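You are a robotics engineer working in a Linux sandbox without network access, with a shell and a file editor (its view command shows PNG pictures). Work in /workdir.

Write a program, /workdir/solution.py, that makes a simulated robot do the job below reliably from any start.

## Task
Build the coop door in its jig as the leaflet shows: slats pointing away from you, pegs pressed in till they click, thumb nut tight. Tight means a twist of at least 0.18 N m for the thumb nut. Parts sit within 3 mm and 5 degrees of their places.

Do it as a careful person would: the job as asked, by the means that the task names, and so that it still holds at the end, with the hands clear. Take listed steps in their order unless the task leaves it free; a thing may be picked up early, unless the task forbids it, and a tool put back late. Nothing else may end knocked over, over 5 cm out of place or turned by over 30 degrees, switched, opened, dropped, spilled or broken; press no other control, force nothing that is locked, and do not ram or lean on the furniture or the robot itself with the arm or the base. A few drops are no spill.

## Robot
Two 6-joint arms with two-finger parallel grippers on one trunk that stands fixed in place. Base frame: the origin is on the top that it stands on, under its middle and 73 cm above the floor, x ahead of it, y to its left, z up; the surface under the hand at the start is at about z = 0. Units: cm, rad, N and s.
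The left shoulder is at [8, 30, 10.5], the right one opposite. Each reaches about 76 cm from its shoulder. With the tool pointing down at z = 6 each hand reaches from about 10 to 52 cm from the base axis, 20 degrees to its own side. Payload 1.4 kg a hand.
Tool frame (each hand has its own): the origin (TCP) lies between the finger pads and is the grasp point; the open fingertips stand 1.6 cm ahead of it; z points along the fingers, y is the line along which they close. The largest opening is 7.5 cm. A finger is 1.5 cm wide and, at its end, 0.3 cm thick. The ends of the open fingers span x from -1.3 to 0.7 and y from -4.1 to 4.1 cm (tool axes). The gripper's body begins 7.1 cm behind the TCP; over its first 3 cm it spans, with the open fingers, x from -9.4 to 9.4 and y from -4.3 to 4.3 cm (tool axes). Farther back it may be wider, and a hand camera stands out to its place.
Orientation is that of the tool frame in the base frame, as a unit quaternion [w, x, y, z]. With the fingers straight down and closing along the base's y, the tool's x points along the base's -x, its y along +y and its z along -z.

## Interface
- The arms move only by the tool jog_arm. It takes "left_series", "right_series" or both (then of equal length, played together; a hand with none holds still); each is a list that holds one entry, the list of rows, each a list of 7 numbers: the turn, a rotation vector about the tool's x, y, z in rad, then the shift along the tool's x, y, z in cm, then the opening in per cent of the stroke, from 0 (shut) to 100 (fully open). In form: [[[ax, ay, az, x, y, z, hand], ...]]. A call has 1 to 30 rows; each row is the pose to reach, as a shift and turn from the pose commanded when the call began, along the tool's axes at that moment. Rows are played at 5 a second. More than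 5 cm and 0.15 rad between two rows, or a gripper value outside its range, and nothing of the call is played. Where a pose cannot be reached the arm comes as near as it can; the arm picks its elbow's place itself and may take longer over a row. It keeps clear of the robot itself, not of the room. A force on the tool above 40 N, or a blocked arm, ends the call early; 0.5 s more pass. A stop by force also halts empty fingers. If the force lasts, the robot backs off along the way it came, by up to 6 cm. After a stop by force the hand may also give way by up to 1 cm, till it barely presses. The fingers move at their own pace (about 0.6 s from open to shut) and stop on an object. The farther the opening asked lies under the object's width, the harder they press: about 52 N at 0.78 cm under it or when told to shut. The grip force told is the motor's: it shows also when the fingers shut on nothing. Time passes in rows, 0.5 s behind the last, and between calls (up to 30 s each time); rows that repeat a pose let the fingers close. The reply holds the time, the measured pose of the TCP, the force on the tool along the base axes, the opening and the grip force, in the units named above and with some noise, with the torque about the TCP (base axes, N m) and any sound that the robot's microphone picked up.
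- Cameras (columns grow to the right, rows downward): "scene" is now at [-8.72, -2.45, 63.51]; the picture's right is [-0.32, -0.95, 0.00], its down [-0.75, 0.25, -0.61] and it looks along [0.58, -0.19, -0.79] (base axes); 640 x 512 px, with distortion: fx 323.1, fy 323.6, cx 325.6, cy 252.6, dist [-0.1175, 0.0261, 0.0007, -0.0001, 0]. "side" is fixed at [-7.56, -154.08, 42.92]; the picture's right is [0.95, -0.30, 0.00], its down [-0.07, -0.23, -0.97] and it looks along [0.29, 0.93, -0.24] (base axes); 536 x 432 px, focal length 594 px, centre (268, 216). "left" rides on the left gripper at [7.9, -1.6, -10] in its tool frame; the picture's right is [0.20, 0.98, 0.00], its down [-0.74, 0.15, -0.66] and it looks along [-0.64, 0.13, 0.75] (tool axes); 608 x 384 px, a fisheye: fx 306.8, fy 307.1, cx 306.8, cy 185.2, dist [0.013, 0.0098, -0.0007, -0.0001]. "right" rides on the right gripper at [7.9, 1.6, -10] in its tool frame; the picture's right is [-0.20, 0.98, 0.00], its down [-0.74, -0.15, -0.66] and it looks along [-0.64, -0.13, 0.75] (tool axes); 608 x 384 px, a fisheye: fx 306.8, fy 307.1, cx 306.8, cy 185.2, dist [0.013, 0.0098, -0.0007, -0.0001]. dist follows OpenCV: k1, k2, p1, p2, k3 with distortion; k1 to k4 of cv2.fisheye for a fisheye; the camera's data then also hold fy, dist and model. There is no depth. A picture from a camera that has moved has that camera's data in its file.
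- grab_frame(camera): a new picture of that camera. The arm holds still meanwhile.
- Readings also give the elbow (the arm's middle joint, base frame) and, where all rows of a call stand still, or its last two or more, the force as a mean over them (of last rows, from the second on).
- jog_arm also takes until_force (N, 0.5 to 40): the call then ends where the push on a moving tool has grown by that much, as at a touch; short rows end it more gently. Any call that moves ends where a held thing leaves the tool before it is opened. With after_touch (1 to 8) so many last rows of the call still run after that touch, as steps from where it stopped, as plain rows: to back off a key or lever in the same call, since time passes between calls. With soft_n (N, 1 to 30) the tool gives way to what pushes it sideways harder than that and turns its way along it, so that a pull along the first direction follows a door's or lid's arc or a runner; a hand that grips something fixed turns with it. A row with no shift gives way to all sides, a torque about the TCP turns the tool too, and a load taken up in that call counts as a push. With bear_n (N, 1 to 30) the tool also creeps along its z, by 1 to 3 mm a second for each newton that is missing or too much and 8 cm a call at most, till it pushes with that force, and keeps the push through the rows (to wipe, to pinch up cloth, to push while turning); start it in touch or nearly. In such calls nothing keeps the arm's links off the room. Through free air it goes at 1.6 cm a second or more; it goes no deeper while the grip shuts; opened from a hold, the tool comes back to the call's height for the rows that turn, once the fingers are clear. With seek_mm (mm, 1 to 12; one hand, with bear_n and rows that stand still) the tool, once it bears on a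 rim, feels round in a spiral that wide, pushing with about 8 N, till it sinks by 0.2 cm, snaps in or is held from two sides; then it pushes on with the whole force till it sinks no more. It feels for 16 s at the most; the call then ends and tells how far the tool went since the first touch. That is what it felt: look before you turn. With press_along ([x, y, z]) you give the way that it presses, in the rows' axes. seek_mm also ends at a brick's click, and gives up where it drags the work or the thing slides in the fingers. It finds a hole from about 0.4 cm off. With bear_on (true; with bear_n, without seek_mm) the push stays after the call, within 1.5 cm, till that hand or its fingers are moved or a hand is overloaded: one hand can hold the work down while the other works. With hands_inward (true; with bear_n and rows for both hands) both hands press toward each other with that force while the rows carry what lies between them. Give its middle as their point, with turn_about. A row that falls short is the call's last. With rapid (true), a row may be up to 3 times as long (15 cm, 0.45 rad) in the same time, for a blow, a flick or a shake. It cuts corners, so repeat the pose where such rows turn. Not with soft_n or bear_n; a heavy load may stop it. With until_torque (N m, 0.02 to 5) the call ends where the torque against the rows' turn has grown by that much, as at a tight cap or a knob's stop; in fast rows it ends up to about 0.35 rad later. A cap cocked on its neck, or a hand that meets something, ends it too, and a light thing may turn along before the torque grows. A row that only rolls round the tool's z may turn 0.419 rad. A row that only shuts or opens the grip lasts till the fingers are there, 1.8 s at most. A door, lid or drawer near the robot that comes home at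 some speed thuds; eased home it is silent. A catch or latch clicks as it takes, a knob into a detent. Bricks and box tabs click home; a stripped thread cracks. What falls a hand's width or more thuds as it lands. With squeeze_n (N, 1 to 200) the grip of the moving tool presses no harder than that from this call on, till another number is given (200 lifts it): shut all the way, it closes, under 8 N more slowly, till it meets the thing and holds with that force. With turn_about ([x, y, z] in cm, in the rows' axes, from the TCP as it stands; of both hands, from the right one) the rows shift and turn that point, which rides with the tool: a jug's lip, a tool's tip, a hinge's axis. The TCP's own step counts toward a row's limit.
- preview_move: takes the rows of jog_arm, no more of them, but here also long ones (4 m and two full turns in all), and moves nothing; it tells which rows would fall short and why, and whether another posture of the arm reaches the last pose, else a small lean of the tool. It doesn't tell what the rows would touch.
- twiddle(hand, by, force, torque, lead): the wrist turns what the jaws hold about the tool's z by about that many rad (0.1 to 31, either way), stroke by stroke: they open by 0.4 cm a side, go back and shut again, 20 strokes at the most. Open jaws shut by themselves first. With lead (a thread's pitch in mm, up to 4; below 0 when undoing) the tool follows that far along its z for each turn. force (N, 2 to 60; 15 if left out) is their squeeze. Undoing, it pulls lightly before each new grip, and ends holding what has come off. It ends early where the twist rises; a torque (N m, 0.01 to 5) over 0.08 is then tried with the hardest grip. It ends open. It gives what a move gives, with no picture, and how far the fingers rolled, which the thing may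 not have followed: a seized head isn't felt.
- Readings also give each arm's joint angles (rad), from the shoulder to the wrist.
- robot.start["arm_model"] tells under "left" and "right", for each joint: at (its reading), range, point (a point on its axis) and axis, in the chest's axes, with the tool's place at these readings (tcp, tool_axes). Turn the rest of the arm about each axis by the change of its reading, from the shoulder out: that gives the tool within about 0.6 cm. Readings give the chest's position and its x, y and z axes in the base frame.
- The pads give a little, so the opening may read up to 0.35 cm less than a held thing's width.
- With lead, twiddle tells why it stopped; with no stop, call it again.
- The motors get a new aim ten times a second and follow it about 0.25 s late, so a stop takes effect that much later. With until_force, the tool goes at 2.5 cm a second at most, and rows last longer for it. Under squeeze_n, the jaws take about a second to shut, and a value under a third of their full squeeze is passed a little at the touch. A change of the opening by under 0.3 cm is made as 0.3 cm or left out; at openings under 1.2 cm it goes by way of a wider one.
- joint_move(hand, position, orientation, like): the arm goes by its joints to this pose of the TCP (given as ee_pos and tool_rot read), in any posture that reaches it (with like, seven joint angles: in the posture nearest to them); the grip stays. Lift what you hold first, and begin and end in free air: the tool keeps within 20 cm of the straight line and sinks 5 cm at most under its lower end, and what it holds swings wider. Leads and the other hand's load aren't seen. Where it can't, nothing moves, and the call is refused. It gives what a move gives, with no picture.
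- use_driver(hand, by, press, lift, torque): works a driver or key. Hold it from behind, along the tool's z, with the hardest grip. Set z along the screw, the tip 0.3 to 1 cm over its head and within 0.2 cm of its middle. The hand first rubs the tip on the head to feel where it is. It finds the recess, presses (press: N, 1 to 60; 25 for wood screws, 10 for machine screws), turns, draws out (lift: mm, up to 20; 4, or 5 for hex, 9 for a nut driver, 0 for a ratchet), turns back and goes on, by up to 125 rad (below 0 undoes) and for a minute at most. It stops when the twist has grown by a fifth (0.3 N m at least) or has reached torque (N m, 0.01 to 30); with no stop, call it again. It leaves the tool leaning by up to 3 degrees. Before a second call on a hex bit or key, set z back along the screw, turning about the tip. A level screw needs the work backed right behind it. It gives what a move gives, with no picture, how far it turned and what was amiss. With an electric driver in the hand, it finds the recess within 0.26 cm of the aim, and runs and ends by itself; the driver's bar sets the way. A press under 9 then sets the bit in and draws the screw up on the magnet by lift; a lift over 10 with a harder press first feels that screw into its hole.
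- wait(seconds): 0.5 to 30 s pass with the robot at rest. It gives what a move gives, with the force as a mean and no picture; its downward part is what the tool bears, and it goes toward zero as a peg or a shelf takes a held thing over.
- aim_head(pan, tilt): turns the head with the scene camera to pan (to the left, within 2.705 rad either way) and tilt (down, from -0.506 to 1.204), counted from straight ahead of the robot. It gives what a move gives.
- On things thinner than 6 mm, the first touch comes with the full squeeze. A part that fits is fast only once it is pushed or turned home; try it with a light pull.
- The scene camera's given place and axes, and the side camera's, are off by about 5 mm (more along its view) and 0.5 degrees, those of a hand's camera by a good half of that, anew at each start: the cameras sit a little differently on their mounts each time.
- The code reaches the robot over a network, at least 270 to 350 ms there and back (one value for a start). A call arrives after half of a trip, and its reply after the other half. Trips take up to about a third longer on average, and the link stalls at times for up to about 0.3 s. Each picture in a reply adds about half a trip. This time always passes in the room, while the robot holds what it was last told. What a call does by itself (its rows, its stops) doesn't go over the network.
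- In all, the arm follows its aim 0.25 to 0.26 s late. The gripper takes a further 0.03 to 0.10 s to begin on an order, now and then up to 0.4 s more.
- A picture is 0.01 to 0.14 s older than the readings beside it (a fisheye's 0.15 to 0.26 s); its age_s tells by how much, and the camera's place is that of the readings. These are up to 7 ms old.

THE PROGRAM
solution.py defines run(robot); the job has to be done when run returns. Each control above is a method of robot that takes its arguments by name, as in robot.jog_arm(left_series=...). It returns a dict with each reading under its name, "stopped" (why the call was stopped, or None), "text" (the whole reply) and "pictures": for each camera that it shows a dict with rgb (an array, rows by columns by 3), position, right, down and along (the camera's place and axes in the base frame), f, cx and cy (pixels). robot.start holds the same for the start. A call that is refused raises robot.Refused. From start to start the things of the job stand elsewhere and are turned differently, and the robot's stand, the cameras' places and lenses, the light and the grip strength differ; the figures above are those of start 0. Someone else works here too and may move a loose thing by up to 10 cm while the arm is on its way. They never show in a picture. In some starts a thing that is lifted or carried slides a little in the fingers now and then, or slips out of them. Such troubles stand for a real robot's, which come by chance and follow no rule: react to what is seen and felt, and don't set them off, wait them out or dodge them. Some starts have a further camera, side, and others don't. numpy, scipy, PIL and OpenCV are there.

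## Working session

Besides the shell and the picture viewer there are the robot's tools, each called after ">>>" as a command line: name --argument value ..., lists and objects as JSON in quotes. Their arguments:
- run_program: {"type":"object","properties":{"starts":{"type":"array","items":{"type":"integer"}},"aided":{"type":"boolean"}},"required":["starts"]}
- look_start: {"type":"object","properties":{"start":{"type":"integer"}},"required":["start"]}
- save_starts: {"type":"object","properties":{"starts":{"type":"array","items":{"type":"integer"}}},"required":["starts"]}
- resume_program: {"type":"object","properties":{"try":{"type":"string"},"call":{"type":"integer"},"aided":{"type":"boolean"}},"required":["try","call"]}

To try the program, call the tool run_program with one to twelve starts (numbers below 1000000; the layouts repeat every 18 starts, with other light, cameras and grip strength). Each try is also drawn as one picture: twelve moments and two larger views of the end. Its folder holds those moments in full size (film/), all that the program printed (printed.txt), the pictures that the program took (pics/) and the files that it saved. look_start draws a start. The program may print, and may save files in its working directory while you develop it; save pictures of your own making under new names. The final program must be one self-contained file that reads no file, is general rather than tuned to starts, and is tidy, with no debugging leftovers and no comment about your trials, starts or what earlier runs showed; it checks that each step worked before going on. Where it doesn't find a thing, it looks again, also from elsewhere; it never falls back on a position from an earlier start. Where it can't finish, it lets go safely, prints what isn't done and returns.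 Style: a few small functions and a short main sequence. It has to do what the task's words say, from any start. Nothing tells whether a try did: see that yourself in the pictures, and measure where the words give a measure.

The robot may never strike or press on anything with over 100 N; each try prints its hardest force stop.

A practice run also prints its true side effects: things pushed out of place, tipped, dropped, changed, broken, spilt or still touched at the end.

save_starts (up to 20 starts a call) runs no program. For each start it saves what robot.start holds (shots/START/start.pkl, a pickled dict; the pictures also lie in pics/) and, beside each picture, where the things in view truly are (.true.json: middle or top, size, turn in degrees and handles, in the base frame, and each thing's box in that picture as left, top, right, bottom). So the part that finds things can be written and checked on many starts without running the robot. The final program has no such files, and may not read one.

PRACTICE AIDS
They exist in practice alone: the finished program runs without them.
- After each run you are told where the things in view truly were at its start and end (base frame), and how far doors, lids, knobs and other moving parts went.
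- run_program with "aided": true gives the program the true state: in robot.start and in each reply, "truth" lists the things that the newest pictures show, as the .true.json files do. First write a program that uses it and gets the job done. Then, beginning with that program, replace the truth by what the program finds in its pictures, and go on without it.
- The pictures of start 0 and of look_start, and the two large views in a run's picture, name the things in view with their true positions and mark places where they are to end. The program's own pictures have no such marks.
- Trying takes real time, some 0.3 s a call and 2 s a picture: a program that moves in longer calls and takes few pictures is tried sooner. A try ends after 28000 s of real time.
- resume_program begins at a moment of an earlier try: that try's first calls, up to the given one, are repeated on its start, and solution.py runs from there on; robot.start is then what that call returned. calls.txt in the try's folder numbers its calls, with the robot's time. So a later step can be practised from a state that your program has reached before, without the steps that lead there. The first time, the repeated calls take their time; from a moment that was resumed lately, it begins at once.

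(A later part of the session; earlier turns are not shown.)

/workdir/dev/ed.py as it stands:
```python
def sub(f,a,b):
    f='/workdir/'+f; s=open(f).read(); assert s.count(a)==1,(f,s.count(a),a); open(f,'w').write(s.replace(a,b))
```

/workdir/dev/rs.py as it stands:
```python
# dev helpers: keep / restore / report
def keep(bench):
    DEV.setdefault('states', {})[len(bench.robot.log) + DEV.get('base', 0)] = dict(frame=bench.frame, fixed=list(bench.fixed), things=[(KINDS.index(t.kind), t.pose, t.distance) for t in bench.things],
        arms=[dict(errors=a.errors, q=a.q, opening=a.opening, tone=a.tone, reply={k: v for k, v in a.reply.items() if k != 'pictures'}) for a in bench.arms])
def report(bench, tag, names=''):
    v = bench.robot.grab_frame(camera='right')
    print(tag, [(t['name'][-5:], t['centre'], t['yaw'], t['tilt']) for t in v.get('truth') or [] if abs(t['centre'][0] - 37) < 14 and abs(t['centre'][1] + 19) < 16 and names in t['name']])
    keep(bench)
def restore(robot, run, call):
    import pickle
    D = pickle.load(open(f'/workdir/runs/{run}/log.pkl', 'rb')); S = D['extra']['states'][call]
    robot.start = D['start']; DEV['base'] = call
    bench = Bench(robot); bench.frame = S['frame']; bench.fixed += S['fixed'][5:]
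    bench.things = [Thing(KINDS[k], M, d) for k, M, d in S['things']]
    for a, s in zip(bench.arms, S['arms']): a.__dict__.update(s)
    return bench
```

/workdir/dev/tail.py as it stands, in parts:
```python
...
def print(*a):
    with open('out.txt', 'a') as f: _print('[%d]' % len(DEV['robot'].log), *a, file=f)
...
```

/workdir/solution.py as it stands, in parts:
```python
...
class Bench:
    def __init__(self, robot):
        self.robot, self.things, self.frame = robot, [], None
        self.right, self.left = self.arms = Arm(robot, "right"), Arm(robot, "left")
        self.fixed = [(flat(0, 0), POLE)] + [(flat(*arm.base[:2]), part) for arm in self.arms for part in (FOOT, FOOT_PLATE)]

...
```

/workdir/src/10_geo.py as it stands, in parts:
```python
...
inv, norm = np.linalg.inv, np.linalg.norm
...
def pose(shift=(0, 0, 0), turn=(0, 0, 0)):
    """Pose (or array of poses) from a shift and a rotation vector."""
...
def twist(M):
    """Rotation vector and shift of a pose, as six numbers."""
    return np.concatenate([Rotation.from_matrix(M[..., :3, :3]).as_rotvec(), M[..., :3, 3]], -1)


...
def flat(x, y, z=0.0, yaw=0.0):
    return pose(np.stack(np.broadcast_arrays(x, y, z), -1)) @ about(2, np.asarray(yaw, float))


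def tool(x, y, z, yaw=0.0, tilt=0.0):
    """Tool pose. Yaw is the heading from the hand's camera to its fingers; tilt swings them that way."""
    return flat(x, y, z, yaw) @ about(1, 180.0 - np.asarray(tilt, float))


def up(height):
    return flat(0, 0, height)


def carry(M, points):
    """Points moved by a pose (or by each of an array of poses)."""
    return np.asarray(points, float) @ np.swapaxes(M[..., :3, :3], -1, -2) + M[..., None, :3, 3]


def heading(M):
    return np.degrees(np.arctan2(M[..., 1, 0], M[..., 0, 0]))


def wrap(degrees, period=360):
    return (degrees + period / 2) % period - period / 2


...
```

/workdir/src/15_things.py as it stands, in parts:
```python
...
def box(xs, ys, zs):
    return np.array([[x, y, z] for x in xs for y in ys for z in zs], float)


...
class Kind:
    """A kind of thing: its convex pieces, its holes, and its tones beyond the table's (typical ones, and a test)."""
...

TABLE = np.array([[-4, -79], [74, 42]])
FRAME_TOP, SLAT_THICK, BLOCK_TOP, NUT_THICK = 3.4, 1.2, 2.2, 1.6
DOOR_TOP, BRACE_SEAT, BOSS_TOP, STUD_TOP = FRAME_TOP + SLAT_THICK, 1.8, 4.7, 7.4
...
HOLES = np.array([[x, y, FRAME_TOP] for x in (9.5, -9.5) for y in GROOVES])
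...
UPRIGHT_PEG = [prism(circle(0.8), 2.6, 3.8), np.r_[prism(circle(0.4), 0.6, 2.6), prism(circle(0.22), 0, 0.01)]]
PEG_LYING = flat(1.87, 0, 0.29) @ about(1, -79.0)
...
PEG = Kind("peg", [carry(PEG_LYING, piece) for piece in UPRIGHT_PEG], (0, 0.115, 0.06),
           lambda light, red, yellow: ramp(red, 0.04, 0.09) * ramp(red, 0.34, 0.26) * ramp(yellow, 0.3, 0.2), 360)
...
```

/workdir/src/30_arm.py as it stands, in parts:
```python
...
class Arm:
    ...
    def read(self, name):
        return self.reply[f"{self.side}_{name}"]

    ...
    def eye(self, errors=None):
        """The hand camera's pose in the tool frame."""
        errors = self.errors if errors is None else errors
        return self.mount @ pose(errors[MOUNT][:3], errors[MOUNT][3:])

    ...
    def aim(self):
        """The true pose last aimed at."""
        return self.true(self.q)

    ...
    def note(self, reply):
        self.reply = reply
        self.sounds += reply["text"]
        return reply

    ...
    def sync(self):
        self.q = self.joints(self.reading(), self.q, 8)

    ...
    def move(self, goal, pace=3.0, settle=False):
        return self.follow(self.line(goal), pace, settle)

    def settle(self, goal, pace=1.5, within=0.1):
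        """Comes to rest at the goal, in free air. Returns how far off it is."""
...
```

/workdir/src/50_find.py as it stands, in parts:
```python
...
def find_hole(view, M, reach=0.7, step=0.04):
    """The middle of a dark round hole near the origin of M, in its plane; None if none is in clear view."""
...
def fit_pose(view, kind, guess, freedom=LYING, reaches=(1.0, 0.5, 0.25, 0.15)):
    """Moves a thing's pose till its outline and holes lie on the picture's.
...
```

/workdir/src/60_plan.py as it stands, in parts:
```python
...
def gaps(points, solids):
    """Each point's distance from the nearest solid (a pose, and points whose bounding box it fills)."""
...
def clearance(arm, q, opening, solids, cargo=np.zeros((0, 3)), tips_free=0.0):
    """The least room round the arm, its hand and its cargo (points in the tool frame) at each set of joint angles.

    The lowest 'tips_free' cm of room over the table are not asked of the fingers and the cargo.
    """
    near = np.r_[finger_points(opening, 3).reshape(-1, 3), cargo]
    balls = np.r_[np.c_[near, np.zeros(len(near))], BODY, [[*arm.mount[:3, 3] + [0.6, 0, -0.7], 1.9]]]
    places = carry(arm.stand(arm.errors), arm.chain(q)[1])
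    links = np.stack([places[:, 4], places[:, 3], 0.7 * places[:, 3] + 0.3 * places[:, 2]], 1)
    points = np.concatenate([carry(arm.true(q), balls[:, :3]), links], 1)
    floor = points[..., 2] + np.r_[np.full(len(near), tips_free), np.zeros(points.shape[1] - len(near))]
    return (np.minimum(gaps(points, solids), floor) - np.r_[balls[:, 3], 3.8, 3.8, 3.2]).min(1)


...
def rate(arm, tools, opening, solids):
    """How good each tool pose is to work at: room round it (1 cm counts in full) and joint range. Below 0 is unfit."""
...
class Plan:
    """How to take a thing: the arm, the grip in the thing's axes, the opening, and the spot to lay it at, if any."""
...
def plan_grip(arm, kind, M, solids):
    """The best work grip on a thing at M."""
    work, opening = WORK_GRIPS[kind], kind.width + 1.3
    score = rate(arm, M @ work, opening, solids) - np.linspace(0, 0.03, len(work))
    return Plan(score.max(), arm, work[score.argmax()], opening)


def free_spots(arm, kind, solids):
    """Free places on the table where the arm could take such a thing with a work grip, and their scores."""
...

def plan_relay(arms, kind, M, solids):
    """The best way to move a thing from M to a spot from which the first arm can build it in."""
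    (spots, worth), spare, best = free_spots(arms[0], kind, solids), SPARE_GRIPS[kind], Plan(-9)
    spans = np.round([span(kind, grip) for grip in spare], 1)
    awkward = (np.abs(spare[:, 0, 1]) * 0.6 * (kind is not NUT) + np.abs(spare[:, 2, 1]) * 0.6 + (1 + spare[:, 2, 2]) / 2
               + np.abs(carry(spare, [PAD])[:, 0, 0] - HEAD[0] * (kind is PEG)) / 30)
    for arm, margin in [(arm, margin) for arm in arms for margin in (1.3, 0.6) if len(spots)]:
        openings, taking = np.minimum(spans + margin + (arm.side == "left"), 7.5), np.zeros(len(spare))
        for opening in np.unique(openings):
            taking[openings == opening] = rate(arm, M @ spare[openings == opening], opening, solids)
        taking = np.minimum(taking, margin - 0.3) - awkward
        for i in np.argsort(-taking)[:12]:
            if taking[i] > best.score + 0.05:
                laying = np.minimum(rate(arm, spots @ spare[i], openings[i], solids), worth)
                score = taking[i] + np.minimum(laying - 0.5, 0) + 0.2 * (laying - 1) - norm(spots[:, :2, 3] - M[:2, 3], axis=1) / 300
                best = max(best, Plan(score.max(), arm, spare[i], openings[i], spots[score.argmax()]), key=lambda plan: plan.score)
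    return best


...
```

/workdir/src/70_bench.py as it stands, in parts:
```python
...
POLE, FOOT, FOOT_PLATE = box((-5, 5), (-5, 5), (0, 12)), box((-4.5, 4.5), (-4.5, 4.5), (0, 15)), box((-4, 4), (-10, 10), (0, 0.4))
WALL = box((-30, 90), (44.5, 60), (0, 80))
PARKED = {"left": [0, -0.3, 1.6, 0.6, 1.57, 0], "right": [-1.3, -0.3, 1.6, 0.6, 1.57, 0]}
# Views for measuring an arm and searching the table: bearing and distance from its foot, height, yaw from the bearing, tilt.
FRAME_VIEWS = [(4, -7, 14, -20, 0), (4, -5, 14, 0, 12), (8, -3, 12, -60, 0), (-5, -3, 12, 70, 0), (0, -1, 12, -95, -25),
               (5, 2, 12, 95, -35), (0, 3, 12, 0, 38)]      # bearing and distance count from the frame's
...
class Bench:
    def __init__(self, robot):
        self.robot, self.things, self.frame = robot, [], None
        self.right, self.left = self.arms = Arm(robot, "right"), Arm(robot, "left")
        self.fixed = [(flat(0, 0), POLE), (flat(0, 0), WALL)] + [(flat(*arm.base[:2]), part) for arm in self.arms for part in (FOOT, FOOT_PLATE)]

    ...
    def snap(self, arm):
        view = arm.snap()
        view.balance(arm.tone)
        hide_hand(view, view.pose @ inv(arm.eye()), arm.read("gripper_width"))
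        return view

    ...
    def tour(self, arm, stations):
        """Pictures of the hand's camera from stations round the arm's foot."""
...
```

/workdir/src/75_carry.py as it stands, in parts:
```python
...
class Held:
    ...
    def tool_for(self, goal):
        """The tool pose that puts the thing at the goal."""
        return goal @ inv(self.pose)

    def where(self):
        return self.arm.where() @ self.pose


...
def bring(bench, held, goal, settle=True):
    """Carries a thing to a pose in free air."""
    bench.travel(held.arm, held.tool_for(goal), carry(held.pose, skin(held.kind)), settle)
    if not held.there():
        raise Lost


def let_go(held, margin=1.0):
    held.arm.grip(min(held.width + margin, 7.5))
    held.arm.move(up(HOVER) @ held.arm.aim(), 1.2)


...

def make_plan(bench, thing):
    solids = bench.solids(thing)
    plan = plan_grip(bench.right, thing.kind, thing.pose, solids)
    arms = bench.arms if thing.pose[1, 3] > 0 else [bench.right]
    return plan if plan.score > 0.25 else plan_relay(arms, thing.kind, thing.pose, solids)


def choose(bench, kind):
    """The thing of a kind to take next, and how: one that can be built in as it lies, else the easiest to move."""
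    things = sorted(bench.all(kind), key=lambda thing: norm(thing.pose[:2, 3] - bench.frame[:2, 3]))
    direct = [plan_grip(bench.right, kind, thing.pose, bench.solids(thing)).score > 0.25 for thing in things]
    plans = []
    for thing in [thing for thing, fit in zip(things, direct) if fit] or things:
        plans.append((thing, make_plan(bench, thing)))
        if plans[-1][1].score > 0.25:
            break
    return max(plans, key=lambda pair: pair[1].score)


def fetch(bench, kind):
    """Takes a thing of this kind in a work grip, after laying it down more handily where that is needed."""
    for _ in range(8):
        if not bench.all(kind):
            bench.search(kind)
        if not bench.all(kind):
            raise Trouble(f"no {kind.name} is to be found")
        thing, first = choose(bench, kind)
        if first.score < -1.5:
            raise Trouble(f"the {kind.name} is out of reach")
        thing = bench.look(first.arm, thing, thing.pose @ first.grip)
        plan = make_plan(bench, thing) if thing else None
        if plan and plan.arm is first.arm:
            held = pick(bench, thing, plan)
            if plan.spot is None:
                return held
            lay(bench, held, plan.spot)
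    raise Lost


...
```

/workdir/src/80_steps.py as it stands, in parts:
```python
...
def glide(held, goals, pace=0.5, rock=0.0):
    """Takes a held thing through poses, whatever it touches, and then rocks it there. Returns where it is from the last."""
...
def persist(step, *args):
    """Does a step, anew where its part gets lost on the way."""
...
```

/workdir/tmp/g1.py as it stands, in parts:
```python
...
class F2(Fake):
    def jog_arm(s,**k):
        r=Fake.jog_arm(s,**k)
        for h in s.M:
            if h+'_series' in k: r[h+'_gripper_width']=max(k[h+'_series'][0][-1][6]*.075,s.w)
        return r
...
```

```bash
cd /workdir && python3 - <<'E'
exec(open('/workdir/dev/ed.py').read())
sub('src/70_bench.py','''WALL = box((-30, 90), (44.5, 60), (0, 80))
''','')
sub('src/70_bench.py','''[(flat(0, 0), POLE), (flat(0, 0), WALL)] +''','''[(flat(0, 0), POLE)] +''')
sub('src/15_things.py','''TABLE = np.array([[-4, -79], [74, 42]])''','''TABLE, WALL = np.array([[-4, -79], [74, 42]]), 44.5''')
sub('src/60_plan.py','''    return (np.minimum(gaps(points, solids), floor) - np.r_''','''    return (np.min([gaps(points, solids), floor, WALL - points[..., 1]], 0) - np.r_''')
sub('src/75_carry.py','''def make_plan(bench, thing):
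    solids = bench.solids(thing)
    plan = plan_grip(bench.right, thing.kind, thing.pose, solids)
    arms = bench.arms if thing.pose[1, 3] > 0 else [bench.right]
    return plan if plan.score > 0.25 else plan_relay(arms, thing.kind, thing.pose, solids)
''','''def make_plan(bench, thing, arms):
    solids = bench.solids(thing)
    plan = plan_grip(bench.right, thing.kind, thing.pose, solids) if bench.right in arms else Plan(-9)
    return plan if plan.score > 0.25 else plan_relay(bench.right, arms, thing.kind, thing.pose, solids)
''')
sub('src/75_carry.py','''make_plan(bench, thing)))''','''make_plan(bench, thing, bench.arms if thing.pose[1, 3] > 0 else [bench.right])))''')
sub('src/75_carry.py','''        plan = make_plan(bench, thing) if thing else None
        if plan and plan.arm is first.arm:
''','''        plan = make_plan(bench, thing, [first.arm]) if thing else Plan(-9)
        if plan.score > min(first.score, 0) - 0.4:
''')
sub('src/60_plan.py','''def plan_relay(arms, kind, M, solids):
    """The best way to move a thing from M to a spot from which the first arm can build it in."""
    (spots, worth), spare, best = free_spots(arms[0], kind, solids)''','''def plan_relay(builder, arms, kind, M, solids):
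    """The best way for one of the arms to move a thing from M to a spot from which the builder can build it in."""
    (spots, worth), spare, best = free_spots(builder, kind, solids)''')
E
cat > dev/e4.py <<'E'
def peg_try(bench, hole, mode):
    held = fetch(bench, PEG); arm = held.arm
    yaws = np.arange(0, 360, 10.0)
    seats = flat(*hole[:2], DOOR_TOP, yaws) @ inv(PEG_LYING)
    scores = rate(arm, held.tool_for(up(-1.2) @ seats), 1.6, bench.solids()); seat = seats[scores.argmax()]
    print('hole', hole, 'yaw', yaws[scores.argmax()], scores.max(), (scores > 0.25).sum())
    ahead = -held.tool_for(seat)[:3, 0] * [1, 1, 0]; ahead /= norm(ahead)
    bring(bench, held, pose(2.3 * ahead + [0, 0, 0.8]) @ seat)
    view = bench.snap(arm); hand = view.pose @ inv(arm.eye())
    U = Kind('u', UPRIGHT_PEG[:1], PEG.tones, PEG.likeness)
    M, shown, agreed = fit_pose(view, U, hand @ held.pose @ PEG_LYING, np.array([1, 1, 0.02, 0, 0, 0]), (0.4, 0.25, 0.15))
    print('   head', shown, agreed, twist(inv(hand @ held.pose @ PEG_LYING) @ M)[3:])
    if agreed > 0.5: held.pose = inv(hand) @ M @ inv(PEG_LYING)
    at = find_hole(view, flat(*hole[:2], DOOR_TOP)); print('   hole seen', None if at is None else at - [*hole[:2], DOOR_TOP])
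    if at is not None: seat = pose(at - [*hole[:2], DOOR_TOP]) @ seat; hole = at
    print('   settle', arm.settle(held.tool_for(up(0.3) @ seat)), arm.read('wrist_force'))
    def g(d, rock):
        glide(held, [up(-d) @ seat], 0.3, rock); print('      world off', (held.where() @ PEG_LYING - up(-d) @ seat @ PEG_LYING)[:3, 3])
    if mode == 'glide':
        g(0.6, 0.5); g(1.4, 0.5)
    else:
        down = held.tool_for(seat)[:3, :3].T @ [0, 0, -1]
        r = arm.note(bench.robot.jog_arm(right_series=[[[0] * 7] * 5], bear_n=8, seek_mm=4, press_along=down.tolist())); arm.sync()
        print('   seek', r['text'][:400].replace('\n', ' | '), (held.where() @ PEG_LYING - seat @ PEG_LYING)[:3, 3])
    report(bench, 'in', 'peg')
    let_go(held, 0.8); report(bench, 'let go', 'peg')
    arm.opening = 0
    yaws = np.arange(-90, 91, 30.0); tools = tool(*hole[:2], 7.4, yaws, 0) @ pose([-0.2, 0, -1.6])
    top = tools[(rate(arm, tools, 0, bench.solids()) - abs(wrap(yaws - heading(arm.aim()) - 180)) / 1000).argmax()]
    arm.move(up(1.5) @ top); arm.settle(up(0.3) @ top)
    for z in (6.6, 6.0, 5.6, 5.2, 4.9):
        arm.sounds = ''
        arm.move(up(z - 7.4) @ top, 0.3)
        print('   press', z, carry(arm.where(), [[0.2, 0, 1.6]])[0] - [*hole[:2], 0], arm.read('wrist_force'), [l for l in arm.sounds.split('\n') if 'sound' in l.lower() or 'click' in l.lower()])
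    arm.move(up(3) @ top); bench.fixed.append((flat(*hole[:2], 2.0), UPRIGHT_PEG[0])); report(bench, 'pressed')
def run(robot):
    bench = restore(robot, '012_start17', 214)
    x, y = bench.frame[:2, 3] - bench.right.base[:2]
    list(bench.tour(bench.right, list(np.add(FRAME_VIEWS[:4], [np.degrees(np.arctan2(y, x)), np.hypot(x, y), 0, 0, 0]))))
    holes = carry(bench.frame, HOLES)
    for k, mode in ((3, 'glide'), (7, 'seek'), (6, 'glide')):
        persist(peg_try, bench, holes[k], mode)
E
dev/build.sh dev/rs.py dev/e4.py; sed -n 1,60p tmp/g1.py; cat dev/fake.py
```

```text
1267 solution.py
# dry run of the steps: kinematic fake, vision stubbed with the truth
exec(open('/workdir/tmp/p1.py').read().split("if __name__")[0]); exec(open('/workdir/dev/fake.py').read().split("if __name__")[0])
class F2(Fake):
    def jog_arm(s,**k):
        r=Fake.jog_arm(s,**k)
        for h in s.M:
            if h+'_series' in k: r[h+'_gripper_width']=max(k[h+'_series'][0][-1][6]*.075,s.w)
        return r
    def aim_head(s,**k): pass
    w=0
def setup(n):
    r=F2(n,globals()); b=Bench(r); b.find_jig(); T=alltruth(n); b.frame=flat(37,-19)
    b.things=[Thing(k,M) for k in KINDS for M in tposes(T,k)]
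    for a in b.arms: a.tone=np.float32([0,.15,.25])
    def notice(view,kinds): return list(b.things)
    b.notice=notice; return r,b
_pick=pick
def pick(bench,thing,plan):
    bench.robot.w=span(thing.kind,plan.grip)-.1; return _pick(bench,thing,plan)
if __name__=='__main__':
  for n in map(int,sys.argv[1:]):
    r,b=setup(n); t=time.time(); fit_brace(b)
    for g in GROOVES: fit_slat(b,g)
    print(n,r.rows,time.time()-t)
"""kinematic stand-in: checks rows, returns the start's pictures"""
import sys,pickle,time,numpy as np
from scipy.spatial.transform import Rotation as Rot
class Fake:
    class Refused(Exception): pass
    def __init__(s,n,S):
        s.start=pickle.load(open(f'/workdir/shots/{n}/start.pkl','rb')); s.S=S; s.state=dict(s.start); s.M={}; s.X={}; s.rows=0
        for h in('left','right'):
            a=S['Arm'](s,h); s.M[h]=a.reading(); s.X[h]=a.mount
    def jog_arm(s,**k):
        for h in s.M:
            if h+'_series' in k:
                r=np.array(k[h+'_series'][0]); assert len(r)<=30; s.rows+=len(r)
                P=s.S['pose'](np.r_[[[0,0,0]],r[:,3:6]],np.r_[[[0,0,0]],r[:,:3]]); d=s.S['twist'](np.linalg.inv(P[:-1])@P[1:])
                assert np.linalg.norm(d[:,3:],axis=1).max()<5 and np.linalg.norm(d[:,:3],axis=1).max()<.15,d
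                s.M[h]=s.M[h]@P[-1]; s.state=dict(s.state); s.state[h+'_ee_pos']=s.M[h][:3,3]; s.state[h+'_tool_rot']=np.roll(Rot.from_matrix(s.M[h][:3,:3]).as_quat(),1)
        s.state['stopped']=None; s.state['pictures']={}
        return s.state
    def grab_frame(s,camera):
        p=dict(s.start['pictures'][camera])
        if camera in s.M:
            C=s.M[camera]@s.X[camera]; p.update(position=C[:3,3],right=C[:3,0],down=C[:3,1],along=C[:3,2])
        return dict(pictures={camera:p},text='',stopped=None)
if __name__=='__main__':
    import os; S={}; exec(open('/workdir/solution.py').read(),S); os.chdir('/workdir/tmp')
    for n in sys.argv[1:]:
        r=Fake(int(n),S); t=time.time(); S['run'](r); print(n,'rows',r.rows,'time',time.time()-t)
```

>>> resume_program --try "012_start17" --call 214 --aided true

```text
start 17: the program ran to its end; ended at 1166 s after 133 calls; force stops 1, the hardest at 52 N; side effects: none; picture: runs/013_start17/film.png
truly, at the start (base frame, cm): pointed brace middle [54.7, -51.4, 0.8], turned -48.0 degrees; pointed slat middle [34.2, 5.0, 0.6], turned -87.0 degrees; pointed slat middle [23.9, 13.0, 0.6], turned 89.0 degrees; pointed slat middle [56.9, 17.6, 0.6], turned 94.0 degrees; pointed slat middle [37.7, 31.4, 0.6], turned -115.0 degrees; turn button middle [54.9, -69.7, 0.6], turned 136.0 degrees; wooden peg middle [16.5, -23.7, 0.7], turned -95.0 degrees; wooden peg middle [39.3, -52.6, 0.7], turned 164.0 degrees; wooden peg middle [15.8, -58.1, 0.7], turned 114.0 degrees; wooden peg middle [24.2, -44.0, 0.7], turned 6.0 degrees; wooden peg middle [40.3, -64.0, 0.7], turned -103.0 degrees; wooden peg middle [39.1, -71.7, 0.7], turned -135.0 degrees; wooden peg middle [12.2, -71.7, 0.7], turned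 -116.0 degrees; wooden peg middle [17.9, -69.4, 0.7], turned -12.0 degrees; thumb nut middle [15.3, -40.4, 0.8], turned 44.0 degrees; peg block middle [28.0, -57.5, 1.1], turned -90.0 degrees
truly, at the end (base frame, cm): pointed brace middle [37.1, -19.0, 2.5], turned -58.0 degrees; pointed slat middle [37.3, -28.3, 4.0], turned -90.0 degrees; pointed slat middle [37.4, -22.1, 4.0], turned -90.0 degrees; pointed slat middle [37.4, -16.0, 4.0], turned -90.0 degrees; pointed slat middle [37.1, -9.7, 4.0], turned -90.0 degrees; turn button middle [54.9, -69.7, 0.6], turned 136.0 degrees; wooden peg middle [27.6, -16.1, 5.3], turned 156.0 degrees; wooden peg middle [39.3, -52.6, 0.7], turned 164.0 degrees; wooden peg middle [15.8, -58.1, 0.7], turned 114.0 degrees; wooden peg middle [24.2, -44.0, 0.7], turned 6.0 degrees; wooden peg middle [46.3, -9.9, 5.8], turned 135.0 degrees; wooden peg middle [39.1, -71.7, 0.7], turned -135.0 degrees; wooden peg middle [27.5, -9.7, 4.0], turned 142.0 degrees; wooden peg middle [17.9, -69.4, 0.7], turned -12.0 degrees; thumb nut middle [15.3, -40.4, 0.8], turned 44.0 degrees; door frame middle [37.0, -19.0, 4.3], turned -90.0 degrees
calls 133 cpu 17
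```

```bash
cd /workdir && cat runs/013_start17/out.txt | cut -c1-420; ls runs/013_start17/pics | wc -l;  ls runs/013_start17/pics | head -5; head -3 runs/013_start17/calls.txt
```

```text
[23]    pick peg [ 40.46 -64.26] -103 score 1.00 off [0.11 0.01 0.03] width 1.44
[24] hole [46.62 -9.95  3.4 ] yaw 140.0 1.0 6
[28]    head 0.5227272727272727 0.43478260869565216 [ 0.09 -0.05 -0.  ]
[28]    hole seen [ 0.29  0.16 -0.  ]
[29]    settle 0.04749304945437098 [-2.6, -3.0, -2.0]
[30]    glide [0.01 0.09 0.03] [0.   0.12 0.25] F [3.6, 3.3, -0.2] [-0.01, 0.01, -0.01] 1.44
[30]       world off [-0.08 -0.06 -0.  ]
[31]    glide [-0.26  0.21  0.03] [0.07 0.48 0.49] F [-3.1, -3.4, 2.5] [0.01, 0.04, 0.0] 1.44
[31]       world off [-0.12 -0.19  0.26]
[32] in [('n peg', [46.6, -9.7, 5.6], 146.0, 2)]
[35] let go [('n peg', [46.8, -9.7, 5.8], 147.0, 8)]
[38]    press 6.6 [3.55 2.11 6.82] [7.0, 3.3, 0.7] []
[39]    press 6.0 [2.42 1.39 6.06] [9.6, 5.7, 1.8] []
[40]    press 5.6 [1.69 0.95 5.61] [-2.0, -1.3, -2.1] []
[41]    press 5.2 [1.17 0.72 5.41] [6.6, 4.4, 0.4] []
[42]    press 4.9 [0.71 0.36 4.92] [4.2, 2.2, 0.1] []
[44] pressed [('brace', [37.1, -19.0, 2.5], -58.0, 0), (' slat', [37.3, -28.3, 4.0], -90.0, 0), (' slat', [37.4, -22.1, 4.0], -90.0, 0), (' slat', [37.4, -15.9, 4.0], -90.0, 0), (' slat', [37.1, -9.7, 4.0], -90.0, 0), ('n peg', [46.4, -9.9, 5.8], 135.0, 7)]
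[68]    pick peg [ 12.29 -71.99] -116 score 1.00 off [ 0.06  0.04 -0.02] width 1.44
[69] hole [27.62 -9.95  3.4 ] yaw 140.0 1.0 12
[73]    head 0.5 0.5454545454545454 [-0.02 -0.14 -0.  ]
[73]    hole seen [-0.04  0.07 -0.  ]
[74]    settle 0.08515419162640818 [-0.3, 0.7, 0.9]
[75]   [75] jog_arm stopped: stopped in row 5 (right hand): it sank and bears again, or is held from two sides; the commanded pose is now the measured one
[75]    seek t: 1013.0 | left_ee_pos: [43.59, 29.92, 36.11] | left_tool_rot: [0.581, -0.001, 0.814, -0.002] | left_wrist_force: [1.3, -0.4, 2.9] | left_mean force: [-0.09, 0.13, -0.28] | left_ft_torque: [0.0, 0.03, -0.02] | left_gripper_width: 6.12 | left_grasp_force: 0.1 | left_joint angles: [0.002, -0.297, 0.0, 1.597, 0.602, 1.569, 0.003] | left_elbow: [0.28, 29.99, 35.79] | right_ee_pos: [27.15, -9.73, 7.09] | rig
[76] in [('n peg', [46.3, -9.9, 5.8], 135.0, 8), ('n peg', [27.6, -9.8, 4.9], 142.0, 3)]
[79] let go [('n peg', [46.3, -9.9, 5.8], 135.0, 8), ('n peg', [27.5, -9.7, 4.9], 142.0, 1)]
[83]    press 6.6 [ 0.07 -0.01  6.81] [0.5, 0.8, 2.2] []
[84]    press 6.0 [ 0.04 -0.01  6.46] [2.1, 2.9, 11.9] []
[85]    press 5.6 [ 0.1  -0.09  6.13] [-0.2, 2.0, 12.7] []
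[86]    press 5.2 [ 0.06 -0.06  5.74] [-0.1, 2.3, 12.5] []
[87]    press 4.9 [ 0.09 -0.08  5.59] [0.1, 2.7, 15.6] []
[89] pressed [('brace', [37.1, -19.0, 2.5], -58.0, 0), (' slat', [37.3, -28.3, 4.0], -90.0, 0), (' slat', [37.4, -22.1, 4.0], -90.0, 0), (' slat', [37.4, -15.9, 4.0], -90.0, 0), (' slat', [37.1, -9.7, 4.0], -90.0, 0), ('n peg', [46.3, -9.9, 5.8], 135.0, 8), ('n peg', [27.5, -9.7, 4.0], 142.0, 1), ('frame', [37.0, -19.0, 4.3], -90.0, 0)]
[90]   [90] jog_arm stopped: stopped in row 11 (right hand): the arm was blocked (arm near the robot's body); the commanded pose is now the measured one
[98]    pick peg [ 16.61 -23.93] -95 score 0.95 off [ 0.   -0.04 -0.02] width 1.44
[113]    pick peg [15.29 -9.76] 1 score 1.00 off [ 0.05  0.03 -0.04] width 1.44
[114] hole [ 27.62 -16.15   3.4 ] yaw 130.0 1.0 13
[117]    head 0.4772727272727273 0.6666666666666666 [-0.09 -0.04 -0.  ]
[117]    hole seen [ 0.25  0.09 -0.  ]
[118]    settle 0.01671753609114418 [0.1, 1.7, -0.2]
[119]    glide [0.01 0.03 0.01] [ 0.02 -0.01  0.11] F [1.0, 2.0, 0.3] [-0.03, 0.01, 0.02] 1.44
[119]       world off [-0.04 -0.01 -0.01]
[120]    glide [-0.03 -0.   -0.01] [-0.14 -0.17  0.14] F [-0.8, -1.7, -1.4] [0.05, -0.01, 0.02] 1.44
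[120]       world off [ 0.   -0.01  0.03]
[121] in [('n peg', [27.8, -15.9, 5.4], 153.0, 0), ('n peg', [46.3, -9.9, 5.8], 135.0, 8), ('n peg', [27.5, -9.7, 4.0], 142.0, 0)]
[124] let go [('n peg', [27.7, -15.8, 5.3], 153.0, 6), ('n peg', [46.3, -9.9, 5.8], 135.0, 8), ('n peg', [27.5, -9.7, 4.0], 142.0, 0)]
[127]    press 6.6 [-0.11 -0.41  6.97] [2.0, 2.7, 10.0] []
[128]    press 6.0 [-0.41 -0.63  6.84] [-0.6, 1.8, 23.4] []
[129]    press 5.6 [-0.51 -0.79  6.61] [-0.5, 2.7, 26.4] []
[130]    press 5.2 [-0.55 -0.83  6.43] [-0.2, 4.9, 33.8] []
[131]   [131] jog_arm stopped: stopped in row 3 (right hand): the force on the tool passed its limit at 52 N (the readings are from after the stop); the commanded pose is now the measured one
[131]    press 4.9 [-0.26 -0.84  6.92] [-1.8, 1.0, 17.0] []
[133] pressed [('brace', [37.1, -19.0, 2.5], -58.0, 0), (' slat', [37.3, -28.3, 4.0], -90.0, 0), (' slat', [37.4, -22.1, 4.0], -90.0, 0), (' slat', [37.4, -16.0, 4.0], -90.0, 0), (' slat', [37.1, -9.7, 4.0], -90.0, 0), ('n peg', [27.6, -16.1, 5.3], 156.0, 8), ('n peg', [46.3, -9.9, 5.8], 135.0, 8), ('n peg', [27.5, -9.7, 4.0], 142.0, 0), ('frame', [37.0, -19.0, 4.3], -90.0, 0)]
70
260_right.json
260_right.png
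262_right.json
262_right.png
264_right.json
1 4.1 s jog_arm
2 7.3 s jog_arm
3 8.8 s aim_head
```

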